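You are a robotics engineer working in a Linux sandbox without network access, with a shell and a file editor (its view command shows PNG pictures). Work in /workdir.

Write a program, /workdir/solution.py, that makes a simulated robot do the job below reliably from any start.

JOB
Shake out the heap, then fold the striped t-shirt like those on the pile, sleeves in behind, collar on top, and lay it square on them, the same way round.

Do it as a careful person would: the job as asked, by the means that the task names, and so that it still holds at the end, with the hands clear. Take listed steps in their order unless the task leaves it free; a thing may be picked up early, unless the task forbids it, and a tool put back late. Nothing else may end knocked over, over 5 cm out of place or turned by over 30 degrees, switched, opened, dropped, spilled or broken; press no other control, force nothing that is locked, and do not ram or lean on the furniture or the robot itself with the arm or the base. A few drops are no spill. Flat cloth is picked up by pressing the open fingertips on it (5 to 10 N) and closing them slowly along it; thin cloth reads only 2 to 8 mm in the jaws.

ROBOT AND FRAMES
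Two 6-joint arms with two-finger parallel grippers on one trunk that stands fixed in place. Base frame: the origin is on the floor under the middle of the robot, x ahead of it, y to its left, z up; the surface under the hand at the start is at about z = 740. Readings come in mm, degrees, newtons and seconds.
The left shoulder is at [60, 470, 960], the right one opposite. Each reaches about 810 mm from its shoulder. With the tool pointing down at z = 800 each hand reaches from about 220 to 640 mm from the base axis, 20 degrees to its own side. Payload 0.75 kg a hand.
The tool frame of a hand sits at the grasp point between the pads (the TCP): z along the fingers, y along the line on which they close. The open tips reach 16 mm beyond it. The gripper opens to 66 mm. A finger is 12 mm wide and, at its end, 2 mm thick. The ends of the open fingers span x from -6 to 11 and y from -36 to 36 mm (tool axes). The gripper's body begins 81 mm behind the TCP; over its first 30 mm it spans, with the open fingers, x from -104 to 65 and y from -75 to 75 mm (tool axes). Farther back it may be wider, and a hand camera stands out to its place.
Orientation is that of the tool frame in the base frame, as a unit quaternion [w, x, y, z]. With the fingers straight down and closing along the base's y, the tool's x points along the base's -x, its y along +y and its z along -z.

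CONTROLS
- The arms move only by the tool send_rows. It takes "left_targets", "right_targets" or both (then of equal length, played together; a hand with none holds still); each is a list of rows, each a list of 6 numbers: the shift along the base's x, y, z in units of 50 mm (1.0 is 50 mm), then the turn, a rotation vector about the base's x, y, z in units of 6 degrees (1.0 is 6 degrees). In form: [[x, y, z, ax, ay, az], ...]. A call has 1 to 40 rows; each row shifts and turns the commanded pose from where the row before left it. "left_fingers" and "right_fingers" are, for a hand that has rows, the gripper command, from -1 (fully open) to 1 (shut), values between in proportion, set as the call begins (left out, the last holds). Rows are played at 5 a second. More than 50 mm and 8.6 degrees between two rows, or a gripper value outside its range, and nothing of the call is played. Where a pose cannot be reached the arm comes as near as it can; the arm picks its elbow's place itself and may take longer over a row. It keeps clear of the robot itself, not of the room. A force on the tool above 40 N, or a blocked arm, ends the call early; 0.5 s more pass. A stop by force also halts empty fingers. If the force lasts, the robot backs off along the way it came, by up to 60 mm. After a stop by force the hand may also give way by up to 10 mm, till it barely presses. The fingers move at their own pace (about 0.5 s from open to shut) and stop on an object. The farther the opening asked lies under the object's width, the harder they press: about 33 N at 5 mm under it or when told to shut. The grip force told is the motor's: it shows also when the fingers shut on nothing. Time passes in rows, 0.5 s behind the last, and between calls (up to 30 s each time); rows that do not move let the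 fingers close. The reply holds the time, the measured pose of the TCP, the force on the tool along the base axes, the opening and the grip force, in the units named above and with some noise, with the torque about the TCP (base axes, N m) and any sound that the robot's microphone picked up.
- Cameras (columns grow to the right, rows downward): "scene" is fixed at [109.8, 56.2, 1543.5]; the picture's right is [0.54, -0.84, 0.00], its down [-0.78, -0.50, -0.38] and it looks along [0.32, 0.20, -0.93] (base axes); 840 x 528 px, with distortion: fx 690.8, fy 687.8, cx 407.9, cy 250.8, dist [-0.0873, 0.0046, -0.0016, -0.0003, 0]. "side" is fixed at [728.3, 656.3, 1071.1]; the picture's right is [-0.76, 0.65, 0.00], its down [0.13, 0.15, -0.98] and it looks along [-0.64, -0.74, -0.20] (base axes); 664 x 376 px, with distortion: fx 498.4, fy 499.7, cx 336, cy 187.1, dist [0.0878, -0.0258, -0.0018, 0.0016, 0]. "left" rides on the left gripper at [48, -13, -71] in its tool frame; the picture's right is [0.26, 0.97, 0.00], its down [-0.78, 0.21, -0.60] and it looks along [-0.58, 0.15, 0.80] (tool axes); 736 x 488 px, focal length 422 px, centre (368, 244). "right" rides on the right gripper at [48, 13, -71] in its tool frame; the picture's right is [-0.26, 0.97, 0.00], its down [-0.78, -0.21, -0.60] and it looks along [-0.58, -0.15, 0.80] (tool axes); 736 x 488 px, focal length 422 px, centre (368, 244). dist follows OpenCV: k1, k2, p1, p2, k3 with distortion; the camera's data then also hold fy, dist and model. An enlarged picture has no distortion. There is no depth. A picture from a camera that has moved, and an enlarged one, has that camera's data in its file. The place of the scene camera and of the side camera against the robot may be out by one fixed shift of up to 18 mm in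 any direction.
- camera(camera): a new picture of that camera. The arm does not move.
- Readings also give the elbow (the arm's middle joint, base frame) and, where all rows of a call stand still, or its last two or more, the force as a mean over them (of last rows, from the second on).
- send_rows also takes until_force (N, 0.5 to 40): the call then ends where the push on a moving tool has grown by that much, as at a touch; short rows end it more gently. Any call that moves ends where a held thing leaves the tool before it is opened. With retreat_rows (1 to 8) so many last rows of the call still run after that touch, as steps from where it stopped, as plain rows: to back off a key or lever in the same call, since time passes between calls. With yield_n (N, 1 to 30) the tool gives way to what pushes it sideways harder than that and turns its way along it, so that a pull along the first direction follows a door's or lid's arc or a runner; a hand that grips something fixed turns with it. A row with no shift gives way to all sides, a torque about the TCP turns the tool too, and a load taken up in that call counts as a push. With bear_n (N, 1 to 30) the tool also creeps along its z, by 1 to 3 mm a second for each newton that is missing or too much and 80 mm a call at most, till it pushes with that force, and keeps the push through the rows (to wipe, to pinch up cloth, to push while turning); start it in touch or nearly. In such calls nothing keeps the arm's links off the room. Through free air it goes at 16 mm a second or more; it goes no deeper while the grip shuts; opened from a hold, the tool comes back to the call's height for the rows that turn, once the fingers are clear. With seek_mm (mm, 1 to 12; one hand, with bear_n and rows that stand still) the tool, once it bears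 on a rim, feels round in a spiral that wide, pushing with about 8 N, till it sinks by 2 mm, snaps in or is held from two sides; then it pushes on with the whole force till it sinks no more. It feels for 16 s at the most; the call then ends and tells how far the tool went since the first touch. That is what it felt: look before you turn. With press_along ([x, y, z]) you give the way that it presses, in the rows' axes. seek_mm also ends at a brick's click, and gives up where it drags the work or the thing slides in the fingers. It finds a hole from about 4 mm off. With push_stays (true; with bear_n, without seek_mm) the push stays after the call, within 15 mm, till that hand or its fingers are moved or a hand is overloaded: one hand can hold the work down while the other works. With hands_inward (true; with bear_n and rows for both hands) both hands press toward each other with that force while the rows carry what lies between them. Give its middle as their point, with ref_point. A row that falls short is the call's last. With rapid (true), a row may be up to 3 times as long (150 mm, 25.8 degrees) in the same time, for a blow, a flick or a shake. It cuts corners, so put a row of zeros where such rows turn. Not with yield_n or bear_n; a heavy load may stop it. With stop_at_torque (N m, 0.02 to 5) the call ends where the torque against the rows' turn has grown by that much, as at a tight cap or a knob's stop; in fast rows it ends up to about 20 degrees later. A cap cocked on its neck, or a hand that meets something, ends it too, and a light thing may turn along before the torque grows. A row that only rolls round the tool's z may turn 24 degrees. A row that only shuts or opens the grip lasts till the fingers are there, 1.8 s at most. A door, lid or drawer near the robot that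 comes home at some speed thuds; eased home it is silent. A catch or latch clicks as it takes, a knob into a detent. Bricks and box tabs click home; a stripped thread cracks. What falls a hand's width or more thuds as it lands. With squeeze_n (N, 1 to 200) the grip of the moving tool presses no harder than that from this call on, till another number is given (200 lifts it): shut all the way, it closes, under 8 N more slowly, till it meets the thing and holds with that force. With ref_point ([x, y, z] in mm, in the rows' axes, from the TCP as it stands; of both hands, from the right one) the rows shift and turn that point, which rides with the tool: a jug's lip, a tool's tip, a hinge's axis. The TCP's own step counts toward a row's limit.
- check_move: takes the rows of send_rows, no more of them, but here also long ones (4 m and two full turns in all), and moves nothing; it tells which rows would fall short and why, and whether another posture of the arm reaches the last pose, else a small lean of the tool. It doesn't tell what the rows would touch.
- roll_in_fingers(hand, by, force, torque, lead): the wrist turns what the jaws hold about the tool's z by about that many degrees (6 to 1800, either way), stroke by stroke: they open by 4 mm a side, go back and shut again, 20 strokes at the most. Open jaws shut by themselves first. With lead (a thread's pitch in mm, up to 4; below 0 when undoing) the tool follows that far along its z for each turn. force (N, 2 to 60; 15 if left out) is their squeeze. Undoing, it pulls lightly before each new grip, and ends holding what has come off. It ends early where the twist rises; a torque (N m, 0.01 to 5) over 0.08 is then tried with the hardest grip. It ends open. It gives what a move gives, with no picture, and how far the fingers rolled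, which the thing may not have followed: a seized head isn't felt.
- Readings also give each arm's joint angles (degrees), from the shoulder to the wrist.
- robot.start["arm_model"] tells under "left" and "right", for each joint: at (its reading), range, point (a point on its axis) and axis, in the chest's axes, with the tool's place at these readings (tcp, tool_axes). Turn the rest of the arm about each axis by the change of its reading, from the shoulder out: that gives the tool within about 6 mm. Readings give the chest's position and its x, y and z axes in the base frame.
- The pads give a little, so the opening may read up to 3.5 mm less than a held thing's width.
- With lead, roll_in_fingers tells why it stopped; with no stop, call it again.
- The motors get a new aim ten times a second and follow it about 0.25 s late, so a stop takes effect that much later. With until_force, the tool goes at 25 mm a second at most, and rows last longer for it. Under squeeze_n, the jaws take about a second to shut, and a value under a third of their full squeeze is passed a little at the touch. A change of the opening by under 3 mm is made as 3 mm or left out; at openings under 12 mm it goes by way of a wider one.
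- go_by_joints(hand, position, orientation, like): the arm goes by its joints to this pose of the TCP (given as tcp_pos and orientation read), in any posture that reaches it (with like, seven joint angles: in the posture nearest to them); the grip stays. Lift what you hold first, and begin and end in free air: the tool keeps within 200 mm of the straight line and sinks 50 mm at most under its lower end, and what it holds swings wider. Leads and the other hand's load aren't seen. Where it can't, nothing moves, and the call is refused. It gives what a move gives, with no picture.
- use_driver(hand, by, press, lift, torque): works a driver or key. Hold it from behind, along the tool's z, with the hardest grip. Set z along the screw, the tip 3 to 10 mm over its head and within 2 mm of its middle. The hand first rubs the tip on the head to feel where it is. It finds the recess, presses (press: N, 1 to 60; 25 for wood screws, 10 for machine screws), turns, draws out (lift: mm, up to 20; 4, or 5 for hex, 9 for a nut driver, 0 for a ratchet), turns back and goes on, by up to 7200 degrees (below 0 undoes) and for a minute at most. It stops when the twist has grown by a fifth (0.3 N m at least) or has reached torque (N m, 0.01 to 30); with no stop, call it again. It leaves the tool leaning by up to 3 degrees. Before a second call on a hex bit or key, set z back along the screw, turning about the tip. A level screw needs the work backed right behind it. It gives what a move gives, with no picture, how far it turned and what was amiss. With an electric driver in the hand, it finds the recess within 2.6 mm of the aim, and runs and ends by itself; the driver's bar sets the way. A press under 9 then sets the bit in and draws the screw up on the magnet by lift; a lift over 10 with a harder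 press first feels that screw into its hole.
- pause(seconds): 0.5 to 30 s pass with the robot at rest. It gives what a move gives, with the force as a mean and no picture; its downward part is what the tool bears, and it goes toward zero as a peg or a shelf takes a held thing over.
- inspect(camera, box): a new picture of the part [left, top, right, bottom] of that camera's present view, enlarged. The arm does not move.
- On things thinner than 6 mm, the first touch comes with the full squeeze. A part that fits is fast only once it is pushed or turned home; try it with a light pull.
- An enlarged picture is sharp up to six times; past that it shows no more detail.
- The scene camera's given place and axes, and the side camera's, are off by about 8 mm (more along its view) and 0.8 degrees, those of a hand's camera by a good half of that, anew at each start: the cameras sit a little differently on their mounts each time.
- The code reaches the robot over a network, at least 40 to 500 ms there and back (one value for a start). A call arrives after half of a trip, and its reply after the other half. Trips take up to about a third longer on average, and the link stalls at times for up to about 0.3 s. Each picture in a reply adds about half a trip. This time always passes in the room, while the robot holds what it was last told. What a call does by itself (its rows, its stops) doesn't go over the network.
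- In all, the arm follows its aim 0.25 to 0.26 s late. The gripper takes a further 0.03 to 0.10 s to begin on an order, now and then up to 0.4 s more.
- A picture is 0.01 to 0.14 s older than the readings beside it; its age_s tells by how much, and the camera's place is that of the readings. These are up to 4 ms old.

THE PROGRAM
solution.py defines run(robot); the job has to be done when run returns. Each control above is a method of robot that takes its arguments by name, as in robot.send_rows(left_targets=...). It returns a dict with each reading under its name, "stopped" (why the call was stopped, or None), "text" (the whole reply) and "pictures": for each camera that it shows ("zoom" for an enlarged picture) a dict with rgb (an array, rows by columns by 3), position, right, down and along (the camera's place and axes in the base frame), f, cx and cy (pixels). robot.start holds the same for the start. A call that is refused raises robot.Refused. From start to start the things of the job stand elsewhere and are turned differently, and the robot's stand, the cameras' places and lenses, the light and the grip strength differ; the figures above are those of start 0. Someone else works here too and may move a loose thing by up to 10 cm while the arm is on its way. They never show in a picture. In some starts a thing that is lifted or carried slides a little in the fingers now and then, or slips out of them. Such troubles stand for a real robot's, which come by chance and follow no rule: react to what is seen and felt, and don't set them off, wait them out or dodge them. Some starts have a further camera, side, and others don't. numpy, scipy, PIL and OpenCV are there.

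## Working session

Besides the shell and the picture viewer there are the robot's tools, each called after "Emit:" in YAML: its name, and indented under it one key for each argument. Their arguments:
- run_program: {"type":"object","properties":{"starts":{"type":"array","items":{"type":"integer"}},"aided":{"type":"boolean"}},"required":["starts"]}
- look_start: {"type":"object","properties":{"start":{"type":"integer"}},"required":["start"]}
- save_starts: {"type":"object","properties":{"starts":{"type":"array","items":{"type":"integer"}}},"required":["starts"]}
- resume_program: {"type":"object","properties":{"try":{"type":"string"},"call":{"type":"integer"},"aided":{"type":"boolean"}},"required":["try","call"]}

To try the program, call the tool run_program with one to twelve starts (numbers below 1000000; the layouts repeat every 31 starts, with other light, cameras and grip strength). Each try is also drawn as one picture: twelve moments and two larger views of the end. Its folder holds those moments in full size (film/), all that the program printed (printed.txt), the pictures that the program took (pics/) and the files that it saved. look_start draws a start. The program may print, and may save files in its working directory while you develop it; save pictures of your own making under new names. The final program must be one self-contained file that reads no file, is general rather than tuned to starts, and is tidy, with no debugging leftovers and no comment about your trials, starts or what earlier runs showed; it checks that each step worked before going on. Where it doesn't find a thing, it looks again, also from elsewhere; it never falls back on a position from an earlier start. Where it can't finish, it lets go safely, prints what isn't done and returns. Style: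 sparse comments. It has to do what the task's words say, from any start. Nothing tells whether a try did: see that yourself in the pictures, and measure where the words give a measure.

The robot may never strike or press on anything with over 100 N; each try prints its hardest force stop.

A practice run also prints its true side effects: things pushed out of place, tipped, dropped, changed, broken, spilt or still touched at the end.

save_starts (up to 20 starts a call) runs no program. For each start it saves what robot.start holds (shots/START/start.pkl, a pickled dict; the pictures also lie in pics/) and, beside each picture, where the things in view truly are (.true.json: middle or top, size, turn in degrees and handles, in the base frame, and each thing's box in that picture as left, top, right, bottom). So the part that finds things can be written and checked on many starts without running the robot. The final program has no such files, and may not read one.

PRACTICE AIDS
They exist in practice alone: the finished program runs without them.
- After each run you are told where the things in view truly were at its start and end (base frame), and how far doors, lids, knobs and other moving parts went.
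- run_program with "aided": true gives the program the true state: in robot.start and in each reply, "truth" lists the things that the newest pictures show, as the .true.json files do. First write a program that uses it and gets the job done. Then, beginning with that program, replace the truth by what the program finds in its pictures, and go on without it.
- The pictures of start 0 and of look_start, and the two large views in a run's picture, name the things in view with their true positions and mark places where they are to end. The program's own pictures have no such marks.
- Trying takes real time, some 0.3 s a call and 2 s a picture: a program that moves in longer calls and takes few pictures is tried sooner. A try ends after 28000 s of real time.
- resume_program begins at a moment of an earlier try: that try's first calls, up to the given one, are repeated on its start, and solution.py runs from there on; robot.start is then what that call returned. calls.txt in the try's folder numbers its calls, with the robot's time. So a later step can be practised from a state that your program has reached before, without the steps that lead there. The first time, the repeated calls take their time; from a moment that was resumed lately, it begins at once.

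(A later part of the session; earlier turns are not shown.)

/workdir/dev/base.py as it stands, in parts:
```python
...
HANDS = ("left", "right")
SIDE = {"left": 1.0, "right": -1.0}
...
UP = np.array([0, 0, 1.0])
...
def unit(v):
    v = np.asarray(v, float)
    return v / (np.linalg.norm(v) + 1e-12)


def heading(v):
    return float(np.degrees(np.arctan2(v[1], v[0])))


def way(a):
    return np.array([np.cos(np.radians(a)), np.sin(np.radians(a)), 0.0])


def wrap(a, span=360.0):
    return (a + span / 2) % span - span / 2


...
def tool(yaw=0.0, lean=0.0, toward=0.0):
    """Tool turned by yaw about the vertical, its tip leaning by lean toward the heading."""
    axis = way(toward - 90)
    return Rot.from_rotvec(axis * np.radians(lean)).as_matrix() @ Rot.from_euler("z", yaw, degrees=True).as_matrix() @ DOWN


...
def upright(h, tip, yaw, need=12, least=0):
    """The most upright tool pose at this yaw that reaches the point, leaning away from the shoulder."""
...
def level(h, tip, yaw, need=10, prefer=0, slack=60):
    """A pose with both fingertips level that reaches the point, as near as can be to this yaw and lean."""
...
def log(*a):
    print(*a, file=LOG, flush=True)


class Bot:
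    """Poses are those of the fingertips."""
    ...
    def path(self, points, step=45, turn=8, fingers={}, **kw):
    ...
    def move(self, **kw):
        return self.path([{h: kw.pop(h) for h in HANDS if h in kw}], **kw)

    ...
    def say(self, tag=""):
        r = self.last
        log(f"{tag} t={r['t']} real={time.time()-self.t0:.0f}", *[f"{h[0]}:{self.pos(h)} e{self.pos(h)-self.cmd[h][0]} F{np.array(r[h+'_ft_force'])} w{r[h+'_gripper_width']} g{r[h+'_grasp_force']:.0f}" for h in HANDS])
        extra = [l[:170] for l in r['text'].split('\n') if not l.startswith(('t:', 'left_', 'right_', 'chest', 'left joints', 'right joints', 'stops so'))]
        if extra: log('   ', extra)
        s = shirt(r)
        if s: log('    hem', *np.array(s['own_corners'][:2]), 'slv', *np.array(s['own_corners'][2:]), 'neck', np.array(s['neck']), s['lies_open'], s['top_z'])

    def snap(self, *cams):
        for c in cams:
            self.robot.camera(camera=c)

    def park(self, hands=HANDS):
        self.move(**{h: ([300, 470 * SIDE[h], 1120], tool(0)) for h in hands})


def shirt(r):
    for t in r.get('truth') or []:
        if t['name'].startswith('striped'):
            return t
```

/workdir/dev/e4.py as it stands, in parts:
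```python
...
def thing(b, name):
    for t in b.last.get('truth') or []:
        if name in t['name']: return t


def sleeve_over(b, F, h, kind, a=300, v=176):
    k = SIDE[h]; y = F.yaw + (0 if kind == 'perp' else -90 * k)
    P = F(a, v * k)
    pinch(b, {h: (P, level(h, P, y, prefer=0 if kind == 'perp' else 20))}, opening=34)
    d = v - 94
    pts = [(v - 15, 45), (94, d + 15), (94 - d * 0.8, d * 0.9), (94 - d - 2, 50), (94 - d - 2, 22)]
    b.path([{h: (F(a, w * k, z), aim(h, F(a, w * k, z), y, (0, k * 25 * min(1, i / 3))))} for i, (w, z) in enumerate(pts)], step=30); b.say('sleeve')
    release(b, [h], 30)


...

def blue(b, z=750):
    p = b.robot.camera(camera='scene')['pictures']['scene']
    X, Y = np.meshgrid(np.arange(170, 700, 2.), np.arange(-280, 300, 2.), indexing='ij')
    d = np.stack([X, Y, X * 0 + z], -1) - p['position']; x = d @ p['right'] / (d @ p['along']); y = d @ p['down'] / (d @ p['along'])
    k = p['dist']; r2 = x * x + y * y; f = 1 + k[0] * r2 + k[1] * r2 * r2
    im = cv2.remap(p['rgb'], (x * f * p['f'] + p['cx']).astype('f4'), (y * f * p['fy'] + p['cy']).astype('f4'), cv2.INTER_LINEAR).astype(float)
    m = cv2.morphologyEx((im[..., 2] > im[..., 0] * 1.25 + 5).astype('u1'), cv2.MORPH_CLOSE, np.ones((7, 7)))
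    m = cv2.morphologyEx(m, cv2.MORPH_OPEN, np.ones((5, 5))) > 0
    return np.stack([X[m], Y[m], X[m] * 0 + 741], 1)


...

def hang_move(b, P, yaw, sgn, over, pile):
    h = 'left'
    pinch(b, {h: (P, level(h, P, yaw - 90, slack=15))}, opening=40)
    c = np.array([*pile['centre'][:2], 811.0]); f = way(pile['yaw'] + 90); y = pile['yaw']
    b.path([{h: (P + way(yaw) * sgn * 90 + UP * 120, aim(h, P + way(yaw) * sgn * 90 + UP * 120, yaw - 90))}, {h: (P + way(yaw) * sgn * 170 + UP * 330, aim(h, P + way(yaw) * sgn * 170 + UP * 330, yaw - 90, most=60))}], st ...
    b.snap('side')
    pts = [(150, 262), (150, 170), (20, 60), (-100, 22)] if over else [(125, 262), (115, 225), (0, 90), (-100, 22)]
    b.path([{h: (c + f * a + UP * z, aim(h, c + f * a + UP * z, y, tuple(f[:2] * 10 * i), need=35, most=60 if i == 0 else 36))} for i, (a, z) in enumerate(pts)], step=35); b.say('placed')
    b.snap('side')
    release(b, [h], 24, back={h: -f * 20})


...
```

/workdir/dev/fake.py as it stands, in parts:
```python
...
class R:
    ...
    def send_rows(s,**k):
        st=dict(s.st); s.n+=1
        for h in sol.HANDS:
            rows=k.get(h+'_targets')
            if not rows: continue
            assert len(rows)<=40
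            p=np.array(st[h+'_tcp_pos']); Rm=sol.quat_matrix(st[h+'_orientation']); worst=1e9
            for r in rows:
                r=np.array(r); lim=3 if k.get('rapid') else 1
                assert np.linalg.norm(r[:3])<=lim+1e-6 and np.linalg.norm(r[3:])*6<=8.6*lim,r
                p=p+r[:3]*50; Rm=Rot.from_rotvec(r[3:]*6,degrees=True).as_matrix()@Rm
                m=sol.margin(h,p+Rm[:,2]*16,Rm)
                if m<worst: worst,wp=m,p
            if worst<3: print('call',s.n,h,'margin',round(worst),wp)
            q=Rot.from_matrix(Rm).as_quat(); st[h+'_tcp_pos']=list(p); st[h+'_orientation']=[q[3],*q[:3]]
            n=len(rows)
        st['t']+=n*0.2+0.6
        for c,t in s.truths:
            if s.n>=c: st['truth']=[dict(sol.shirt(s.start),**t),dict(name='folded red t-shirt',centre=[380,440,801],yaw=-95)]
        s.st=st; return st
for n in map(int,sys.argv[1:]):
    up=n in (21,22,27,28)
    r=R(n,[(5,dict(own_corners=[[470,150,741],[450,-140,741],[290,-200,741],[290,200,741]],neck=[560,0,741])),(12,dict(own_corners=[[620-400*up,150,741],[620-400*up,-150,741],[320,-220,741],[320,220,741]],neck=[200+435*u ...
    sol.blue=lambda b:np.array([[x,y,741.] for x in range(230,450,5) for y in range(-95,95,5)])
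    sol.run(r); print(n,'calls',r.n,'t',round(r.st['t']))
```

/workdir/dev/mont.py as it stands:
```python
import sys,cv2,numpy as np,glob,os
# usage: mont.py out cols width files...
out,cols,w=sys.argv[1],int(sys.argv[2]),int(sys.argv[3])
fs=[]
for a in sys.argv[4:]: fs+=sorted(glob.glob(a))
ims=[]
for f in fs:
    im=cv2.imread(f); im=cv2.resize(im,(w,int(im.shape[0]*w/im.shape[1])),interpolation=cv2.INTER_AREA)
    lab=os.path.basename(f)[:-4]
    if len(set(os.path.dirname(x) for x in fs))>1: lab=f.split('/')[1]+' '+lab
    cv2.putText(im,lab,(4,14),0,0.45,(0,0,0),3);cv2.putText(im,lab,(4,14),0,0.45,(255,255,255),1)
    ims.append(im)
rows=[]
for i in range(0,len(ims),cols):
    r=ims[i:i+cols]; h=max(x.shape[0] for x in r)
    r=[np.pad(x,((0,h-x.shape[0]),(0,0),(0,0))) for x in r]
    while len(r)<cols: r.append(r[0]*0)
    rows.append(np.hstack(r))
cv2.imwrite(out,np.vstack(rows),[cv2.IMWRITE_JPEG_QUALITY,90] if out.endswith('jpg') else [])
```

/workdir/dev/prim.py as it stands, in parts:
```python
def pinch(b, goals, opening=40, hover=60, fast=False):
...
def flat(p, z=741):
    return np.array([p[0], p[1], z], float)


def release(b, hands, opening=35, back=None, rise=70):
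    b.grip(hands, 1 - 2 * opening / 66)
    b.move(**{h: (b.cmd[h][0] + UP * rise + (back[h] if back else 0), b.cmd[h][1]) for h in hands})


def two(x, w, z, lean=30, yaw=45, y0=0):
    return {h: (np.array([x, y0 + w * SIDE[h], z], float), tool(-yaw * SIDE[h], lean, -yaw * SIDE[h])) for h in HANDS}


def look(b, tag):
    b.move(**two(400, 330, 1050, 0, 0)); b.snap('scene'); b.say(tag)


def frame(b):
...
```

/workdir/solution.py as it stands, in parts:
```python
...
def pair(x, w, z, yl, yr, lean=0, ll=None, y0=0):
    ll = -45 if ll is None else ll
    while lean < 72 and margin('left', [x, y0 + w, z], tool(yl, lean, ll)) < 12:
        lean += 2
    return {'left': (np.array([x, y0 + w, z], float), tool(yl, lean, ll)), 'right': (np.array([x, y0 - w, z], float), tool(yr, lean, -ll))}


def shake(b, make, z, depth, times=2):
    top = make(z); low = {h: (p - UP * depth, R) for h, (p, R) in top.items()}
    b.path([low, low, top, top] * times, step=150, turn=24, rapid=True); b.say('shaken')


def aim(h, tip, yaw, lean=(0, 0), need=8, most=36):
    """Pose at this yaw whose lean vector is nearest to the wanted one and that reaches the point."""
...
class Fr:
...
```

View /workdir/view/m.jpg

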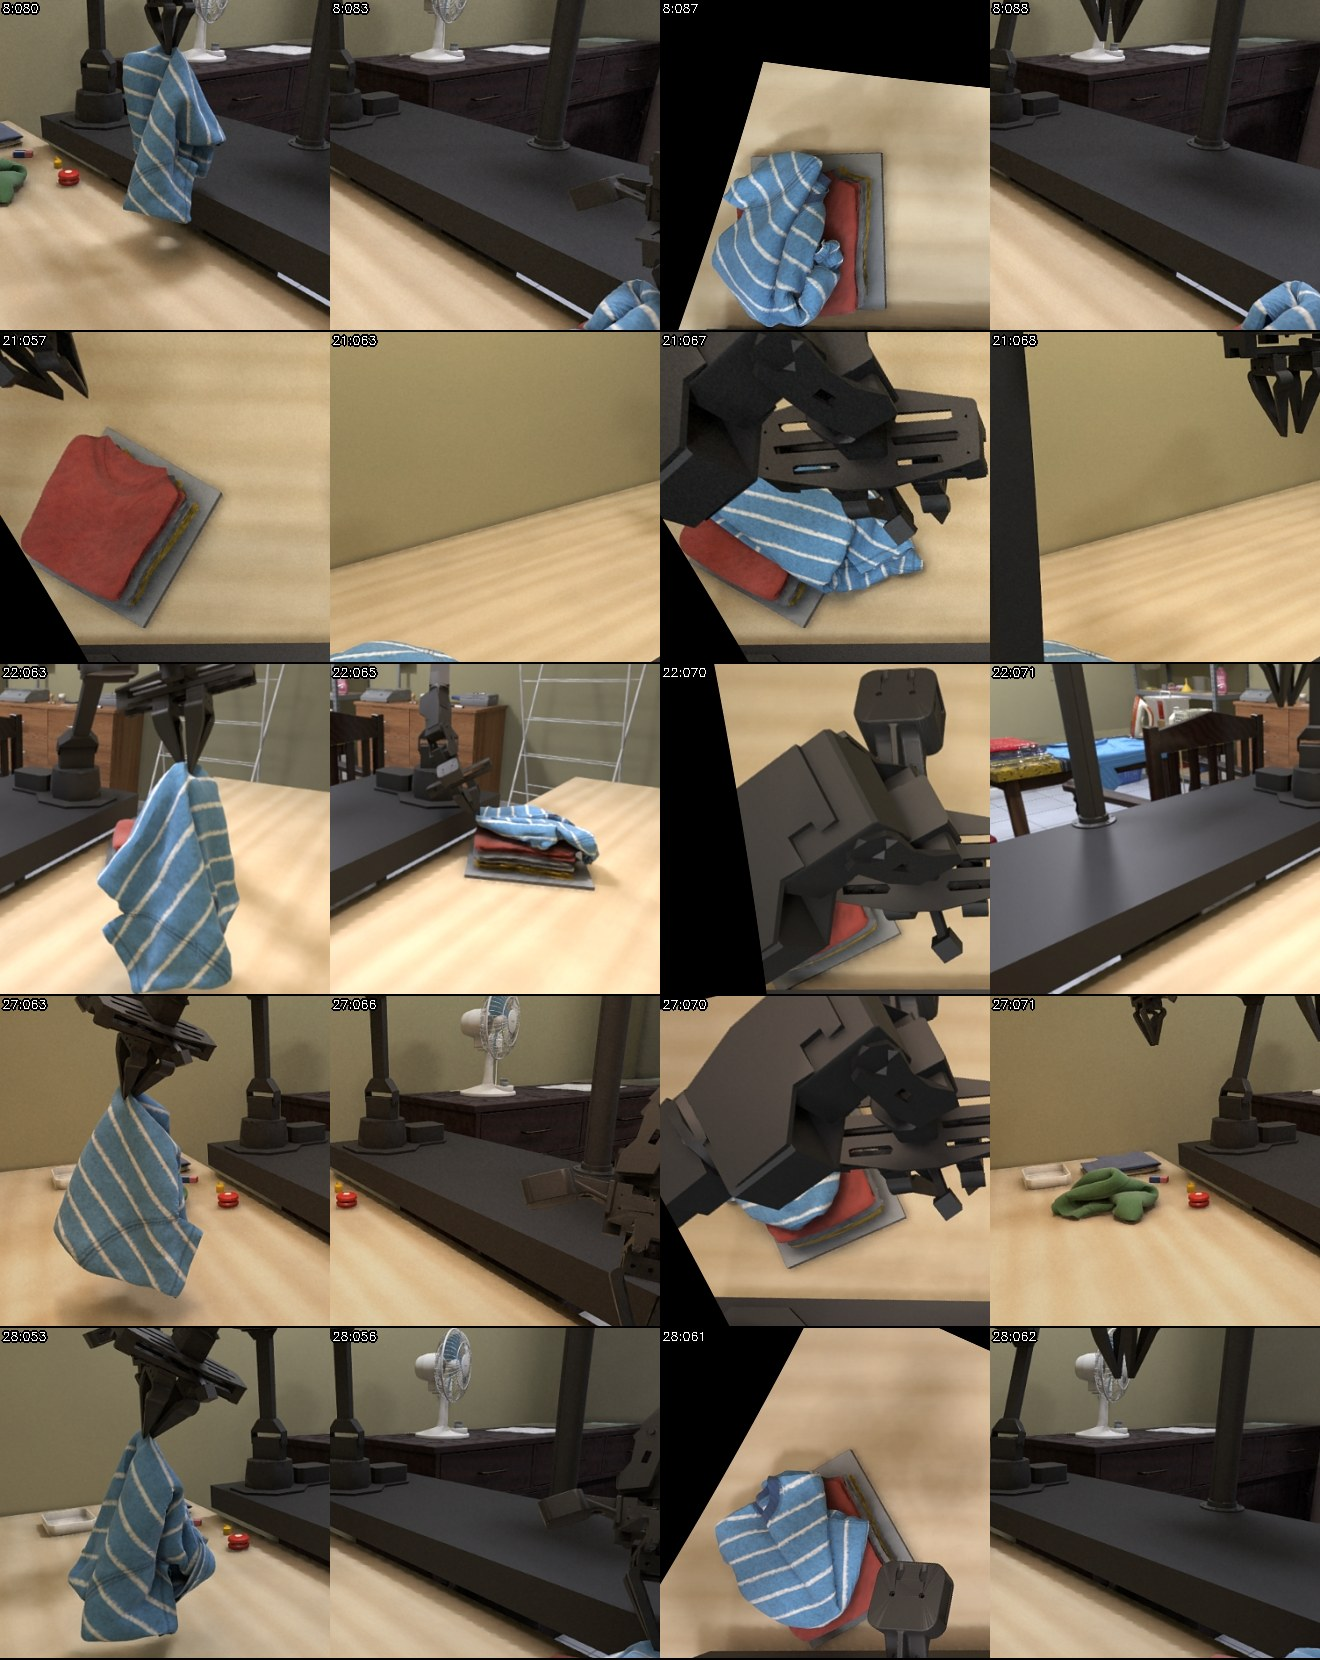

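```bash
cd /workdir
python3 - <<'E'
s=open('dev/e4.py').read()
open('dev/prim2.py','w').write(s[:s.index('def sleeve_over')]+s[s.index('def blue'):s.index('def hang_move')])
E
cat > dev/e5.py <<'E'
def poses(b):
    b.move(left=([300, 700, 1050], tool(0))); b.snap('scene', 'left')
    for n in ('board', 'yellow', 'grey', 'red t'):
        t = thing(b, n)
        if t: log(n, t['centre'], t['yaw'])
    t = thing(b, 'board')
    return flat(t['centre'], 740), t['yaw'] + 90


def push(b, c0, a0, c1, a1, k, rho, z=-2):
    """k=+1: from the left edge."""
    h = 'left'
    turn = np.radians(a1 - a0); d = c1 - c0
    rel = heading(d) - (a0 + a1) / 2
    n = np.array([np.cos(np.radians(rel)), np.sin(np.radians(rel))])
    off = rho ** 2 * turn / np.linalg.norm(d)
    s = (off + k * 107.5 * n[0]) / n[1]
    log('push', rel, 'offset', s); s = np.clip(s, -85, 85)
    def at(f, gap=0, dz=0):
        a = a0 + (a1 - a0) * f
        c = c0 + (way(heading(d) + (f - 1) * (a1 - a0) / 2) * np.linalg.norm(d) * (np.sin(f * turn / 2) / np.sin(turn / 2) if abs(turn) > 1e-3 else f))
        return {h: (c + way(a) * s + way(a + 90) * k * (107.5 + 6 + gap) + UP * (z + dz), tool(a - 90, 25, a - 90 * k))}
    b.path([at(0, 40, 130), at(0, 22, 20)], fingers={h: -1})
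    b.path([at(0, 22)], step=10); b.say('down')
    b.path([at(0)] + [at(f) for f in np.linspace(0, 1, 5)[1:]], step=15); b.say('pushed')
    b.path([at(1, 25, 10), at(1, 45, 140)])


def run(robot):
    b = Bot(robot)
    b.park()
    c0, a0 = poses(b)
    var = int(round(shirt(robot.start)['centre'][0]))
    rho = {421: 160, 456: 160, 483: 100, 453: 100, 429: 130, 468: 130, 437: 130, 480: 100}[var]
    c1 = np.array([350, c0[1] - 170, 740.])
    log('goal', c1, 0)
    push(b, c0, a0, c1, 0, 1, rho)
    c, a = poses(b)
    log('goal', c0, a0)
    push(b, c, a, c0, a0, -1, rho)
    poses(b)
E
cat dev/base.py dev/prim.py dev/prim2.py dev/e5.py > solution.py; python3 -c "import ast;ast.parse(open('solution.py').read())"
```

```text
(no output)
```

Emit:
run_program:
  starts: [21,28,6,27,15]
  aided: true

```text
start 21: the program crashed; ended at 20 s after 11 calls; force stops 1, the hardest at 40 N; side effects: tee board was pushed out of place; picture: runs/009_start21/film.png
truly, at the start (base frame, mm): striped t-shirt middle [421.0, -4.0, 772.0], its own corners (two of the hem, then the upper outer ends) [[343.0, -18.0, 741.0], [414.0, -2.0, 741.0], [481.0, -97.0, 741.0], [358.0, 66.0, 741.0]], the middle of its top edge [507.0, -17.0, 745.0], 21% lying open; yo-yo middle [240.0, -320.0, 755.0], turned 90.0 degrees; folded red t-shirt middle [380.0, 468.0, 801.0], turned -120.0 degrees; folded grey t-shirt middle [379.0, 466.0, 780.0], turned -120.0 degrees; green shorts middle [423.0, -419.0, 768.0], its own corners (two of the hem, then the upper outer ends) [[377.0, -402.0, 741.0], [404.0, -511.0, 741.0], [454.0, -472.0, 743.0], [471.0, -435.0, 741.0]], the middle of its top edge [543.0, -430.0, 756.0], 25% lying open; folded yellow t-shirt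 middle [382.0, 467.0, 759.0], turned -121.0 degrees; t-shirt board middle [382.0, 465.0, 744.0], turned -120.0 degrees; whistle middle [213.0, -441.0, 749.0], turned -98.0 degrees
truly, at the end (base frame, mm): striped t-shirt middle [421.0, -4.0, 772.0], its own corners (two of the hem, then the upper outer ends) [[343.0, -18.0, 741.0], [414.0, -2.0, 741.0], [481.0, -97.0, 741.0], [358.0, 66.0, 741.0]], the middle of its top edge [507.0, -17.0, 745.0], 21% lying open; green shorts middle [423.0, -419.0, 768.0], its own corners (two of the hem, then the upper outer ends) [[377.0, -402.0, 741.0], [404.0, -511.0, 741.0], [454.0, -472.0, 743.0], [471.0, -435.0, 741.0]], the middle of its top edge [543.0, -430.0, 756.0], 25% lying open; whistle middle [213.0, -441.0, 749.0], turned -98.0 degrees; yo-yo middle [240.0, -320.0, 755.0], turned 90.0 degrees; folded red t-shirt middle [361.0, 350.0, 801.0], turned -87.0 degrees
Traceback (most recent call last):
  File "solution.py", line 328, in run
    c, a = poses(b)
           ~~~~~^^^
  File "solution.py", line 297, in poses
    return flat(t['centre'], 740), t['yaw'] + 90
                ~^^^^^^^^^^
TypeError: 'NoneType' object is not subscriptable

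start 28: the program crashed; ended at 19 s after 11 calls; force stops 0; side effects: tee board was pushed out of place; picture: runs/009_start28/film.png
truly, at the start (base frame, mm): striped t-shirt middle [456.0, -15.0, 772.0], its own corners (two of the hem, then the upper outer ends) [[377.0, -16.0, 741.0], [450.0, -11.0, 741.0], [501.0, -115.0, 741.0], [405.0, 65.0, 741.0]], the middle of its top edge [539.0, -41.0, 745.0], 21% lying open; yo-yo middle [240.0, -320.0, 755.0], turned 90.0 degrees; folded red t-shirt middle [333.0, 418.0, 801.0], turned -61.0 degrees; green shorts middle [423.0, -419.0, 768.0], its own corners (two of the hem, then the upper outer ends) [[378.0, -402.0, 741.0], [404.0, -511.0, 741.0], [454.0, -472.0, 743.0], [471.0, -435.0, 741.0]], the middle of its top edge [543.0, -429.0, 756.0], 25% lying open; folded grey t-shirt middle [338.0, 412.0, 780.0], turned -60.0 degrees; folded yellow t-shirt middle [335.0, 419.0, 759.0], turned -62.0 degrees; whistle middle [213.0, -441.0, 749.0], turned -98.0 degrees; t-shirt board middle [336.0, 419.0, 744.0], turned -61.0 degrees
truly, at the end (base frame, mm): striped t-shirt middle [456.0, -15.0, 772.0], its own corners (two of the hem, then the upper outer ends) [[377.0, -16.0, 741.0], [450.0, -11.0, 741.0], [501.0, -115.0, 741.0], [405.0, 65.0, 741.0]], the middle of its top edge [539.0, -41.0, 745.0], 21% lying open; green shorts middle [423.0, -419.0, 768.0], its own corners (two of the hem, then the upper outer ends) [[378.0, -402.0, 741.0], [404.0, -511.0, 741.0], [454.0, -472.0, 743.0], [471.0, -435.0, 741.0]], the middle of its top edge [543.0, -429.0, 756.0], 25% lying open; whistle middle [213.0, -441.0, 749.0], turned -98.0 degrees; yo-yo middle [240.0, -320.0, 755.0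], turned 90.0 degrees
Traceback (most recent call last):
  File "solution.py", line 328, in run
    c, a = poses(b)
           ~~~~~^^^
  File "solution.py", line 297, in poses
    return flat(t['centre'], 740), t['yaw'] + 90
                ~^^^^^^^^^^
TypeError: 'NoneType' object is not subscriptable

start 6: the program crashed; ended at 18 s after 11 calls; force stops 0; side effects: tee board was pushed out of place; picture: runs/009_start6/film.png
truly, at the start (base frame, mm): striped t-shirt middle [483.0, -6.0, 772.0], its own corners (two of the hem, then the upper outer ends) [[404.0, -3.0, 741.0], [477.0, -2.0, 741.0], [522.0, -109.0, 741.0], [436.0, 76.0, 741.0]], the middle of its top edge [564.0, -37.0, 745.0], 21% lying open; folded red t-shirt middle [387.0, 466.0, 801.0], turned -73.0 degrees; folded grey t-shirt middle [393.0, 464.0, 780.0], turned -72.0 degrees; folded yellow t-shirt middle [390.0, 467.0, 759.0], turned -74.0 degrees; t-shirt board middle [391.0, 466.0, 744.0], turned -73.0 degrees; green shorts middle [423.0, -419.0, 768.0], its own corners (two of the hem, then the upper outer ends) [[377.0, -402.0, 741.0], [404.0, -511.0, 741.0], [454.0, -472.0, 743.0], [471.0, -435.0, 741.0]], the middle of its top edge [543.0, -430.0, 756.0], 25% lying open; whistle middle [213.0, -441.0, 749.0], turned -98.0 degrees
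truly, at the end (base frame, mm): striped t-shirt middle [483.0, -6.0, 772.0], its own corners (two of the hem, then the upper outer ends) [[404.0, -3.0, 741.0], [477.0, -2.0, 741.0], [522.0, -109.0, 741.0], [436.0, 76.0, 741.0]], the middle of its top edge [564.0, -37.0, 745.0], 21% lying open; green shorts middle [423.0, -419.0, 768.0], its own corners (two of the hem, then the upper outer ends) [[377.0, -402.0, 741.0], [404.0, -511.0, 741.0], [454.0, -472.0, 743.0], [471.0, -435.0, 741.0]], the middle of its top edge [543.0, -430.0, 756.0], 25% lying open; whistle middle [213.0, -441.0, 749.0], turned -98.0 degrees; yo-yo middle [240.0, -320.0, 755.0], turned 90.0 degrees
Traceback (most recent call last):
  File "solution.py", line 328, in run
    c, a = poses(b)
           ~~~~~^^^
  File "solution.py", line 297, in poses
    return flat(t['centre'], 740), t['yaw'] + 90
                ~^^^^^^^^^^
TypeError: 'NoneType' object is not subscriptable

start 27: the program crashed; ended at 18 s after 11 calls; force stops 0; side effects: tee board was pushed out of place; picture: runs/009_start27/film.png
truly, at the start (base frame, mm): striped t-shirt middle [453.0, 12.0, 772.0], its own corners (two of the hem, then the upper outer ends) [[374.0, 21.0, 741.0], [447.0, 16.0, 741.0], [484.0, -94.0, 741.0], [412.0, 97.0, 741.0]], the middle of its top edge [531.0, -25.0, 745.0], 20% lying open; yo-yo middle [240.0, -320.0, 755.0], turned 90.0 degrees; folded red t-shirt middle [395.0, 439.0, 801.0], turned -65.0 degrees; folded grey t-shirt middle [400.0, 432.0, 780.0], turned -65.0 degrees; green shorts middle [423.0, -419.0, 768.0], its own corners (two of the hem, then the upper outer ends) [[377.0, -402.0, 741.0], [404.0, -511.0, 741.0], [454.0, -472.0, 743.0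], [471.0, -435.0, 741.0]], the middle of its top edge [543.0, -430.0, 756.0], 25% lying open; folded yellow t-shirt middle [397.0, 440.0, 759.0], turned -66.0 degrees; t-shirt board middle [398.0, 440.0, 744.0], turned -66.0 degrees; whistle middle [213.0, -441.0, 749.0], turned -98.0 degrees
truly, at the end (base frame, mm): striped t-shirt middle [453.0, 12.0, 772.0], its own corners (two of the hem, then the upper outer ends) [[374.0, 21.0, 741.0], [447.0, 16.0, 741.0], [484.0, -94.0, 741.0], [412.0, 97.0, 741.0]], the middle of its top edge [531.0, -25.0, 745.0], 20% lying open; green shorts middle [423.0, -419.0, 768.0], its own corners (two of the hem, then the upper outer ends) [[377.0, -402.0, 741.0], [404.0, -511.0, 741.0], [454.0, -472.0, 743.0], [471.0, -435.0, 741.0]], the middle of its top edge [543.0, -430.0, 756.0], 25% lying open; whistle middle [213.0, -441.0, 749.0], turned -98.0 degrees; yo-yo middle [240.0, -320.0, 755.0], turned 90.0 degrees
Traceback (most recent call last):
  File "solution.py", line 328, in run
    c, a = poses(b)
           ~~~~~^^^
  File "solution.py", line 297, in poses
    return flat(t['centre'], 740), t['yaw'] + 90
                ~^^^^^^^^^^
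TypeError: 'NoneType' object is not subscriptable

start 15: the program ran to its end; ended at 32 s after 18 calls; force stops 0; side effects: none; picture: runs/009_start15/film.png
truly, at the start (base frame, mm): striped t-shirt middle [468.0, 139.0, 772.0], its own corners (two of the hem, then the upper outer ends) [[390.0, 155.0, 741.0], [463.0, 144.0, 741.0], [491.0, 31.0, 741.0], [434.0, 228.0, 741.0]], the middle of its top edge [544.0, 96.0, 745.0], 21% lying open; folded red t-shirt middle [388.0, 566.0, 801.0], turned -107.0 degrees; folded grey t-shirt middle [390.0, 557.0, 780.0], turned -106.0 degrees; yo-yo middle [240.0, -170.0, 755.0], turned 90.0 degrees; folded yellow t-shirt middle [391.0, 565.0, 759.0], turned -108.0 degrees; t-shirt board middle [391.0, 564.0, 744.0], turned -107.0 degrees; green shorts middle [423.0, -269.0, 768.0], its own corners (two of the hem, then the upper outer ends) [[377.0, -252.0, 741.0], [404.0, -361.0, 741.0], [454.0, -322.0, 743.0], [471.0, -285.0, 741.0]], the middle of its top edge [543.0, -280.0, 756.0], 25% lying open
truly, at the end (base frame, mm): striped t-shirt middle [468.0, 139.0, 772.0], its own corners (two of the hem, then the upper outer ends) [[390.0, 155.0, 741.0], [463.0, 144.0, 741.0], [491.0, 31.0, 741.0], [434.0, 228.0, 741.0]], the middle of its top edge [544.0, 96.0, 745.0], 21% lying open; folded red t-shirt middle [386.0, 569.0, 801.0], turned -104.0 degrees; folded grey t-shirt middle [388.0, 559.0, 780.0], turned -103.0 degrees; folded yellow t-shirt middle [389.0, 569.0, 759.0], turned -105.0 degrees; t-shirt board middle [389.0, 566.0, 744.0], turned -103.0 degrees; green shorts middle [423.0, -269.0, 768.0], its own corners (two of the hem, then the upper outer ends) [[377.0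, -252.0, 741.0], [404.0, -361.0, 741.0], [454.0, -322.0, 743.0], [471.0, -285.0, 741.0]], the middle of its top edge [543.0, -280.0, 756.0], 25% lying open
```

```bash
cd /workdir; for s in 21 28 6 27 15; do echo == $s; grep -v "^    hem" runs/009_start$s/log.txt | cut -c1-110; done
```

```text
== 21
board [382.0, 465.0, 744.0] -120.0
yellow [382.0, 467.0, 759.0] -121.0
grey [379.0, 466.0, 780.0] -120.0
red t [380.0, 468.0, 801.0] -120.0
goal [350. 295. 740.] 0
push -85.66034829453534 offset -85.86756459317375
down t=10.8 real=11 l:[373. 624. 745.] e[-3. -0.  7.] F[-0.  0.  9.] w65.8 g0 r:[ 303. -470. 1122.] e[3. 0. 2.
!! t=14.8 real=17 l:[285. 465. 745.] e[20. 56.  7.] F[-6. -4.  3.] w65.9 g0 r:[ 304. -470. 1123.] e[4. 0. 3.] 
    ['stopped in row 17 (left hand): the force on the tool passed its limit at 40 N (the readings are from aft
pushed t=14.8 real=17 l:[285. 465. 745.] e[0. 0. 0.] F[-6. -4.  3.] w65.9 g0 r:[ 304. -470. 1123.] e[4. 0. 3.]
    ['stopped in row 17 (left hand): the force on the tool passed its limit at 40 N (the readings are from aft
red t [361.0, 350.0, 801.0] -87.0
== 28
board [336.0, 419.0, 744.0] -61.0
yellow [335.0, 419.0, 759.0] -62.0
grey [338.0, 412.0, 780.0] -60.0
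red t [333.0, 418.0, 801.0] -61.0
goal [350. 249. 740.] 0
push -99.79214775562778 offset 95.63874517847061
down t=9.1 real=10 l:[343. 577. 745.] e[-2. -1.  7.] F[-1. -1.  7.] w66.1 g0 r:[ 304. -469. 1122.] e[4. 1. 2.]
pushed t=13.3 real=15 l:[432. 366. 745.] e[-3.  3.  7.] F[-10.   3.  10.] w66.1 g0 r:[ 303. -470. 1122.] e[3. 
== 6
board [391.0, 466.0, 744.0] -73.0
yellow [390.0, 467.0, 759.0] -74.0
grey [393.0, 464.0, 780.0] -72.0
red t [387.0, 466.0, 801.0] -73.0
goal [350. 296. 740.] 0
push -112.05945187053405 offset 61.8696167408516
down t=8.9 real=10 l:[411. 614. 745.] e[1. 1. 7.] F[3. 3. 5.] w66.0 g0 r:[ 302. -470. 1121.] e[2. 0. 1.] F[ 3.
pushed t=13.1 real=15 l:[413. 413. 745.] e[1. 4. 7.] F[3. 0. 4.] w66.0 g0 r:[ 302. -470. 1122.] e[ 2. -0.  2.]
== 27
board [398.0, 440.0, 744.0] -66.0
yellow [397.0, 440.0, 759.0] -66.0
grey [400.0, 432.0, 780.0] -65.0
red t [395.0, 439.0, 801.0] -65.0
goal [350. 270. 740.] 0
push -117.76718254247568 offset 83.39842213791854
down t=9.0 real=9 l:[417. 597. 744.] e[-2. -1.  6.] F[-4. -0.  8.] w65.8 g0 r:[ 303. -467. 1123.] e[3. 3. 3.] 
pushed t=13.2 real=15 l:[434. 386. 744.] e[1. 3. 6.] F[1. 0. 4.] w66.1 g0 r:[ 302. -467. 1124.] e[2. 3. 4.] F[
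== 15
board [391.0, 564.0, 744.0] -107.0
yellow [391.0, 565.0, 759.0] -108.0
grey [390.0, 557.0, 780.0] -106.0
red t [388.0, 566.0, 801.0] -107.0
goal [350. 394. 740.] 0
push -95.05945187053405 offset -19.268643247478227
down t=9.8 real=12 l:[410. 700. 746.] e[-2.  0.  8.] F[-2.  2. 10.] w65.8 g0 r:[ 302. -469. 1126.] e[2. 1. 6.]
pushed t=14.0 real=18 l:[334. 509. 745.] e[3. 1. 7.] F[ 8.  6. 10.] w66.0 g0 r:[ 301. -469. 1126.] e[1. 1. 6.]
board [381.0, 404.0, 744.0] -86.0
yellow [380.0, 413.0, 759.0] -88.0
grey [384.0, 410.0, 780.0] -87.0
red t [377.0, 412.0, 801.0] -87.0
goal [391. 564. 740.] -17.0
push 92.92366562500266 offset -33.198318706936874
down t=23.0 real=28 l:[357. 265. 743.] e[-0. -1.  5.] F[ 4. -3.  5.] w66.0 g0 r:[ 301. -469. 1127.] e[1. 1. 7.
pushed t=27.1 real=33 l:[329. 463. 743.] e[ 3. -2.  5.] F[ 7. -5.  9.] w66.0 g0 r:[ 301. -469. 1128.] e[1. 1. 
board [389.0, 566.0, 744.0] -103.0
yellow [389.0, 569.0, 759.0] -105.0
grey [388.0, 559.0, 780.0] -103.0
red t [386.0, 569.0, 801.0] -104.0
```

```bash
cd /workdir; cat runs/009_start21/calls.txt | cut -c1-400 | tail -7; ls runs/009_start21/film; python3 dev/mont.py view/m.jpg 3 520 runs/009_start21/film/*{06,07,08,09,10,11}*
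```

```text
5 9.7 s send_rows
6 10.8 s send_rows
7 14.8 s send_rows
8 16.4 s send_rows
9 19.5 s send_rows
10 19.7 s camera
11 20.0 s camera
00_0s.png
01_0s.png
02_5s.png
03_5s.png
04_11s.png
05_11s.png
06_16s.png
07_16s.png
08_20s.png
09_20s.png
10_20s.png
11_20s.png
```

View /workdir/view/m.jpg

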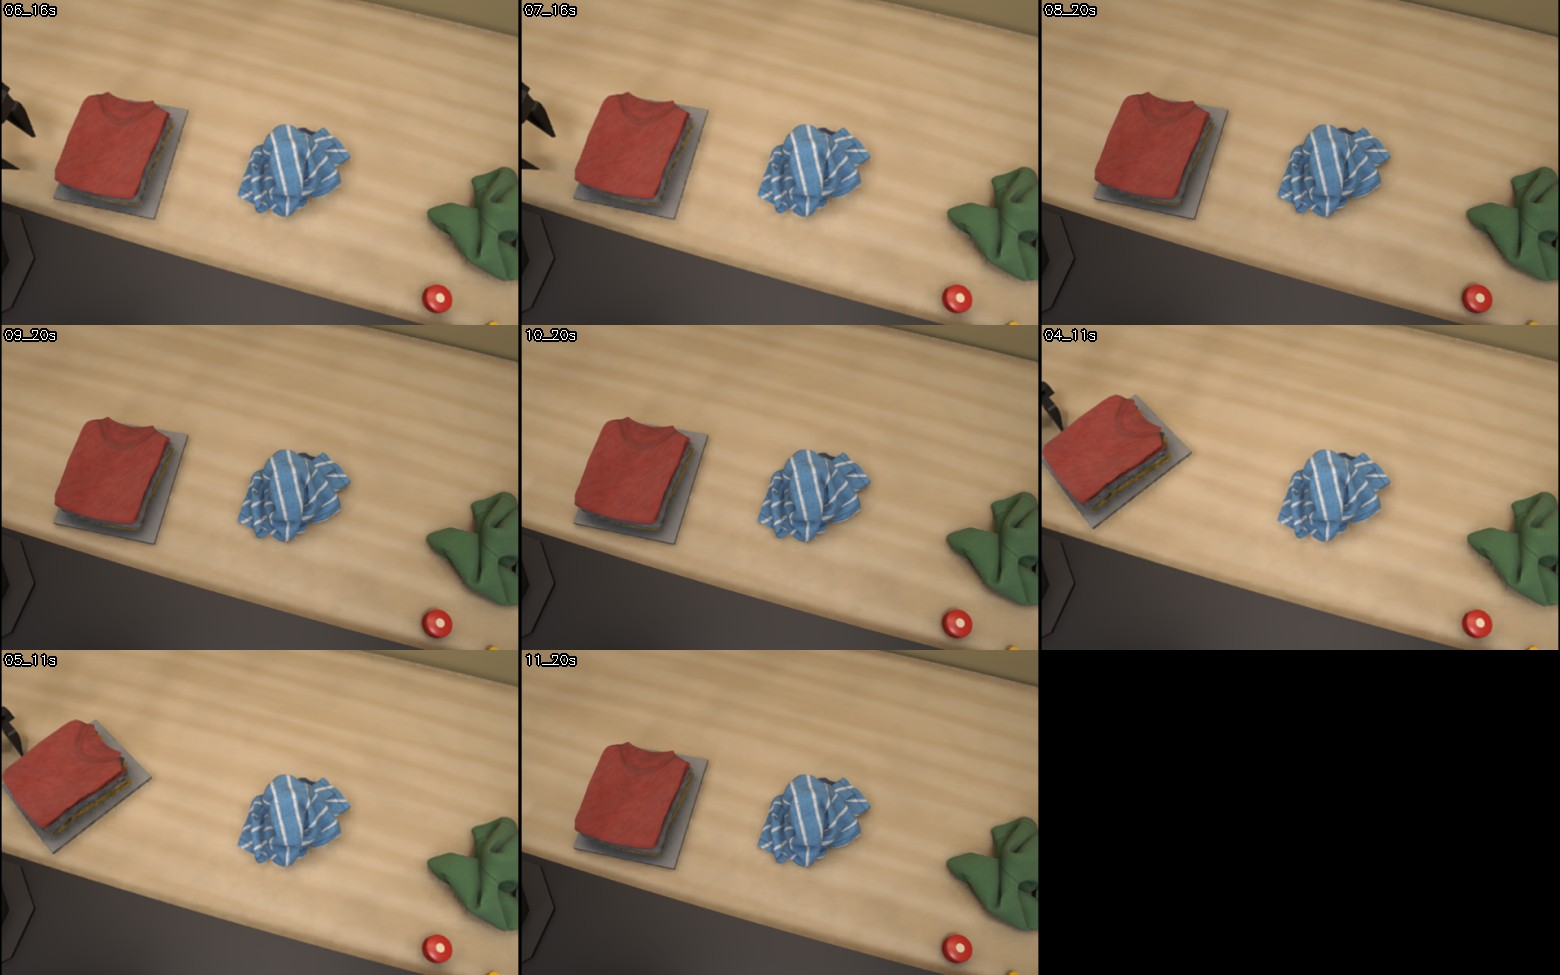

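```bash
cd /workdir
cat > dev/e6.py <<'E'
def pile_pose(b):
    b.move(left=([300, 700, 1050], tool(0))); b.snap('scene')
    t = thing(b, 'red t')
    if not t:
        b.move(left=([250, 450, 1100], tool(0))); b.snap('left'); t = thing(b, 'red t')
    log('pile', t['centre'], t['yaw'])
    return flat(t['centre'], 740), t['yaw'] + 90


def push(b, c0, a0, c1, a1, k, rho=105, z=-2):
    h = 'left'
    turn = np.radians(a1 - a0); d = c1 - c0
    rel = heading(d) - (a0 + a1) / 2
    n = np.array([np.cos(np.radians(rel)), np.sin(np.radians(rel))])
    off = rho ** 2 * turn / np.linalg.norm(d)
    s = (off + k * 107.5 * n[0]) / n[1]
    log('push', rel, 'offset', s); s = np.clip(s, max(-85, 305 - min(c0[0], c1[0])), 85)
    def at(f, gap=0, dz=0):
        a = a0 + (a1 - a0) * f
        c = c0 + (way(heading(d) + (f - 1) * (a1 - a0) / 2) * np.linalg.norm(d) * (np.sin(f * turn / 2) / np.sin(turn / 2) if abs(turn) > 1e-3 else f))
        return {h: (c + way(a) * s + way(a + 90) * k * (107.5 + 6 + gap) + UP * (z + dz), tool(a - 90, 25, a - 90 * k))}
    b.path([at(0, 40, 130), at(0, 22, 20)], fingers={h: -1})
    b.path([at(0, 22)], step=10)
    b.path([at(0)] + [at(f) for f in np.linspace(0, 1, 5)[1:]], step=20); b.say('pushed')
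    b.path([at(1, 25, 10), at(1, 45, 140)])


def under(b, F, h, v0, v1, a0=24, a1=372):
    k = SIDE[h]; o = HANDS[h == 'left']
    P = {h: F(a1, v1 * k), o: F(a0, v0 * k)}
    pinch(b, {g: (P[g], level(g, P[g], F.yaw, slack=10, need=4)) for g in HANDS}, opening=34)
    pts = [(-60, 70), (-145, 140), (-125, 105), (-55, 42), (-8, 18)]
    b.path([{g: (P[g] + F.v * k * w + UP * z, aim(g, P[g] + F.v * k * w + UP * z, F.yaw, (0, -k * 25 * (i > 1)), most=60 if z > 80 else 36)) for g in HANDS} for i, (w, z) in enumerate(pts)], step=30); b.say('under')
    release(b, HANDS, 22)


def duo(c, a, s, w, z, yaw, lean):
    out = {}
    for h in HANDS:
        k = SIDE[h]; p = c + way(a) * s + way(a + 90) * w * k + UP * z
        l = way(a) * lean[0] - way(a + 90) * lean[1] * k
        out[h] = (p, aim(h, p, a - yaw * k, tuple(l[:2]), most=72 if p[2] > 900 else 48 if p[2] > 810 else 36))
    return out


def grab(b, F, a, w, yaw, prefer):
    P = {h: F(a, w * SIDE[h]) for h in HANDS}
    pinch(b, {h: (P[h], level(h, P[h], F.yaw - yaw * SIDE[h], prefer=prefer, slack=10)) for h in HANDS}, opening=40)


def run(robot):
    b = Bot(robot)
    s = shirt(robot.start)
    A, B = np.array(s['own_corners'][2]), np.array(s['own_corners'][3])
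    c = np.array(s['centre'])
    kind, v0, v1, w = {445: ('S1', 94, 94, 55), 454: ('S1', 85, 85, 62), 412: ('S2', 94, 94, 72), 376: ('S2', 75, 94, 72), 441: ('S2', 80, 90, 60), 371: ('S1r', 85, 85, 52),
                       472: ('S3', 94, 94, 72), 483: ('S2', 85, 85, 65), 421: ('corner', 88, 88, 62), 437: ('S1t', 85, 85, 60), 453: ('S3f', 94, 94, 65), 456: ('fix', 94, 94, 65)}[int(round(c[0]))]
    log('variant', kind, v0, v1, w)
    A = A + unit((c-A)*[1,1,0])*14; B = B + unit((c-B)*[1,1,0])*10
    ya, yb = wrap(heading(A-c), 180), wrap(heading(B-c), 180)
    pinch(b, {'left': (B, upright('left', B, yb)), 'right': (A, upright('right', A, ya))}, hover=130, opening=40)
    hang = lambda x, z, lean=25, w=205: pair(x, w, z, -90, -90, lean, -60)
    b.path([{h: (b.cmd[h][0] + UP * 100, b.cmd[h][1]) for h in HANDS}, hang(430, 1190)]); b.say('high')
    shake(b, lambda z: hang(430, z), 1190, 140)
    b.path([hang(540, 1040), hang(290, 770, 10)]); b.say('laid')
    release(b, HANDS, 50)
    look(b, 'first')
    neck, u, v, H, S = frame(b)
    v = unit(H['left'] - H['right']); u = np.cross(v, UP)
    P = {h: H[h] - u * 14 - v * SIDE[h] * 20 for h in HANDS}
    pinch(b, {h: (P[h], level(h, P[h], 0)) for h in HANDS})
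    hem = lambda x, z, lean=30: pair(x, 136, z, -30, 30, lean, -30)
    b.path([hem(400, 900, 15), hem(420, 1260)]); b.say('high')
    shake(b, lambda z: hem(420, z), 1260, 100, 1)
    b.path([hem(675, 1230), hem(680, 1160), hem(275, 800, 10), hem(232, 762, 0)]); b.say('laid')
    release(b, HANDS)
    look(b, 'second'); F = Fr(b)
    top = UP * 71
    if kind.startswith('S3'):
        grab(b, F, 203, 125, 90, 10)
        b.path([duo(F.o, F.yaw, 203 + d, 127, z, 90, (15, 10)) for d, z in [(60, 80), (185, 215), (165, 170), (35, 50), (-22, 18)]], step=35)
        release(b, HANDS, 24); look(b, 'crossed'); F.o = F.o - F.u * 35
        for h in HANDS:
            under(b, F, h, v0, v1, 222, 385)
    else:
        for h in HANDS:
            under(b, F, h, v0, v1)
    look(b, 'strip')
    F.o = F.o - F.v * 4
    moved = kind in ('S1', 'S2', 'S1r', 'S3')
    if moved:
        c0, a0 = pile_pose(b)
        push(b, c0, a0, np.array([335, F.o[1] + 232, 740.]), 0, 1)
        c, a = pile_pose(b); c = c + top
    else:
        c, a = F(300, 0), F.yaw
    if kind == 'S2':
        grab(b, F, 388, w, 50, 30)
        b.path([duo(F.o, F.yaw, s, w + 2, z, 50, (15, 28)) for s, z in [(340, 100), (200, 490)]], step=40); b.snap('side')
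        b.path([duo(c, a, s, w + 2, z, 50, (0, 28)) for s, z in [(90, 410), (92, 370), (-112, 185), (-60, 175), (20, 125), (68, 55), (80, 24)]], step=35); b.say('placed')
    elif kind == 'S3':
        grab(b, F, 388, w, 50, 30)
        b.path([duo(F.o, F.yaw, s, w + 2, z, 50, (15, 28)) for s, z in [(350, 100), (240, 290)]], step=40); b.snap('side')
        b.path([duo(c, a, s, w + 2, z, 50, (0, 28)) for s, z in [(-120, 225), (-118, 180), (20, 70), (80, 24)]], step=35); b.say('placed')
    else:
        a1 = 222 if kind == 'S3f' else 203
        grab(b, F, a1, w, 90, 30)
        ww = w + (10 if kind == 'S1t' else 2)
        if moved:
            lift = [duo(F.o, F.yaw, s, ww, z, 90, (10, 32)) for s, z in [(265, 90), (340, 320)]]
            lay = [duo(c, a, s, ww, z, 90, (15, 32)) for s, z in [(125, 250), (118, 205), (0, 85), (-98, 22)]]
            if kind == 'S1r':
                b.path(lift + lay[:3], step=130, turn=24, rapid=True); b.path(lay[3:], step=35)
            else:
                b.path(lift, step=35); b.snap('side'); b.path(lay, step=35)
        else:
            pts = [(60, 80), (190, 172), (150, 140), (30, 50), (-20, 18)] if kind == 'corner' else [(60, 80), (190, 260), (195, 200), (80, 85), (-20, 18)]
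            b.path([duo(F.o, F.yaw, a1 + d, ww, z, 90, (15, 32)) for d, z in pts], step=35)
        b.say('placed')
    release(b, HANDS, 24)
    b.move(right=([300, -400, 1100], tool(0)))
    b.move(left=([300, 700, 1050], tool(0))); b.snap('scene', 'side'); b.say('bundle')
    h = 'left'
    if kind == 'fix':
        for h in HANDS:
            k = SIDE[h]; P = F(350, 88 * k)
            pinch(b, {h: (P, level(h, P, F.yaw, slack=10, need=4))}, opening=34)
            b.path([{h: (P + F.v * k * d + UP * z, aim(h, P + F.v * k * d + UP * z, F.yaw, (0, -k * 25)))} for d, z in [(-30, 45), (-70, 70), (-45, 35), (-10, 20)]], step=30)
            release(b, [h], 22); b.move(**{h: two(400, 330, 1050, 0, 0)[h]})
        b.snap('scene')
    if kind == 'corner':
        c, a = pile_pose(b)
        P = F(190, 68)
        pinch(b, {h: (P, level(h, P, F.yaw + 45, slack=10, need=4))})
        f, l = way(a), way(a + 90); goal = c - f * 95 + l * 72 + top
        d = unit(-f * 229 + l * 189)
        pts = [(P + UP * 30, F.yaw), (goal - d * 330 - UP * 20, a), (goal - d * 270 + UP * 45, a), (goal - d * 150 + UP * 35, a), (goal + UP * 20, a)]
        b.path([{h: (p, aim(h, p, y + 45, tuple(-d[:2] * 15)))} for p, y in pts], step=30); b.say('dragged')
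        release(b, [h], 24); pile_pose(b)
    if moved:
        push(b, c - top, a, c0, a0, -1)
        b.move(left=([300, 760, 1050], tool(0))); b.snap('scene')
E
cat dev/base.py dev/prim.py dev/prim2.py dev/e6.py > solution.py
python3 - <<'E'
s=open('/workdir/dev/fake.py').read()
s=s.replace("up=n in (21,22,27,28)","up=True").replace("s.st=st; return st","s.st=st; return st\nit=[0]\ndef pp(b):\n    it[0]+=1; b.move(left=([300,700,1050],sol.tool(0))); return (np.array([380,440,740.]),-5) if it[0]%2 else (np.array([345,235,740.]),3)\nsol.pile_pose=pp")
s=s.replace("    sol.run(r)","    it[0]=0; sol.run(r)")
open('/workdir/dev/fake.py','w').write(s)
E
python3 dev/fake.py 5 8 9 10 13 20 2 6 21 22 27 28
```

```text
5 calls 51 t 111
8 calls 51 t 110
call 42 right margin -25 [ 430.  153. 1226.]
9 calls 51 t 112
call 42 right margin -25 [ 430.  153. 1226.]
10 calls 51 t 112
call 42 right margin -33 [ 430.  165. 1226.]
call 44 right margin 2 [425. 166. 916.]
13 calls 51 t 113
20 calls 51 t 107
call 27 right margin 0 [398.  92. 746.]
call 28 right margin 0 [398.  92. 746.]
call 33 left margin 0 [398. -92. 746.]
call 34 left margin 0 [398. -92. 746.]
2 calls 58 t 125
call 42 right margin -30 [ 430.  160. 1226.]
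6 calls 51 t 112
21 calls 47 t 95
22 calls 39 t 80
call 27 right margin 0 [398.  92. 746.]
call 28 right margin 0 [398.  92. 746.]
call 33 left margin 0 [398. -92. 746.]
call 34 left margin 0 [398. -92. 746.]
27 calls 46 t 94
28 calls 53 t 105
```

```bash
cd /workdir; python3 - <<'E'
s=open('dev/e6.py').read()
s=s.replace("np.array([335, F.o[1] + 232, 740.])","np.array([325, F.o[1] + 224, 740.])").replace("[(90, 410), (92, 370),","[(72, 405), (74, 368),").replace("level(g, P[g], F.yaw, slack=10, need=4)) for g in HANDS}","level(g, P[g], F.yaw, slack=30, need=6)) for g in HANDS}")
open('dev/e6.py','w').write(s)
E
cat dev/base.py dev/prim.py dev/prim2.py dev/e6.py > solution.py; sed -i 's/345,235,740/330,226,740/' dev/fake.py; python3 dev/fake.py 13 2
```

```text
call 42 right margin -10 [ 397.  155. 1221.]
call 44 right margin 2 [410. 158. 917.]
13 calls 51 t 113
call 51 right margin 1 [412. 146. 917.]
2 calls 58 t 125
```

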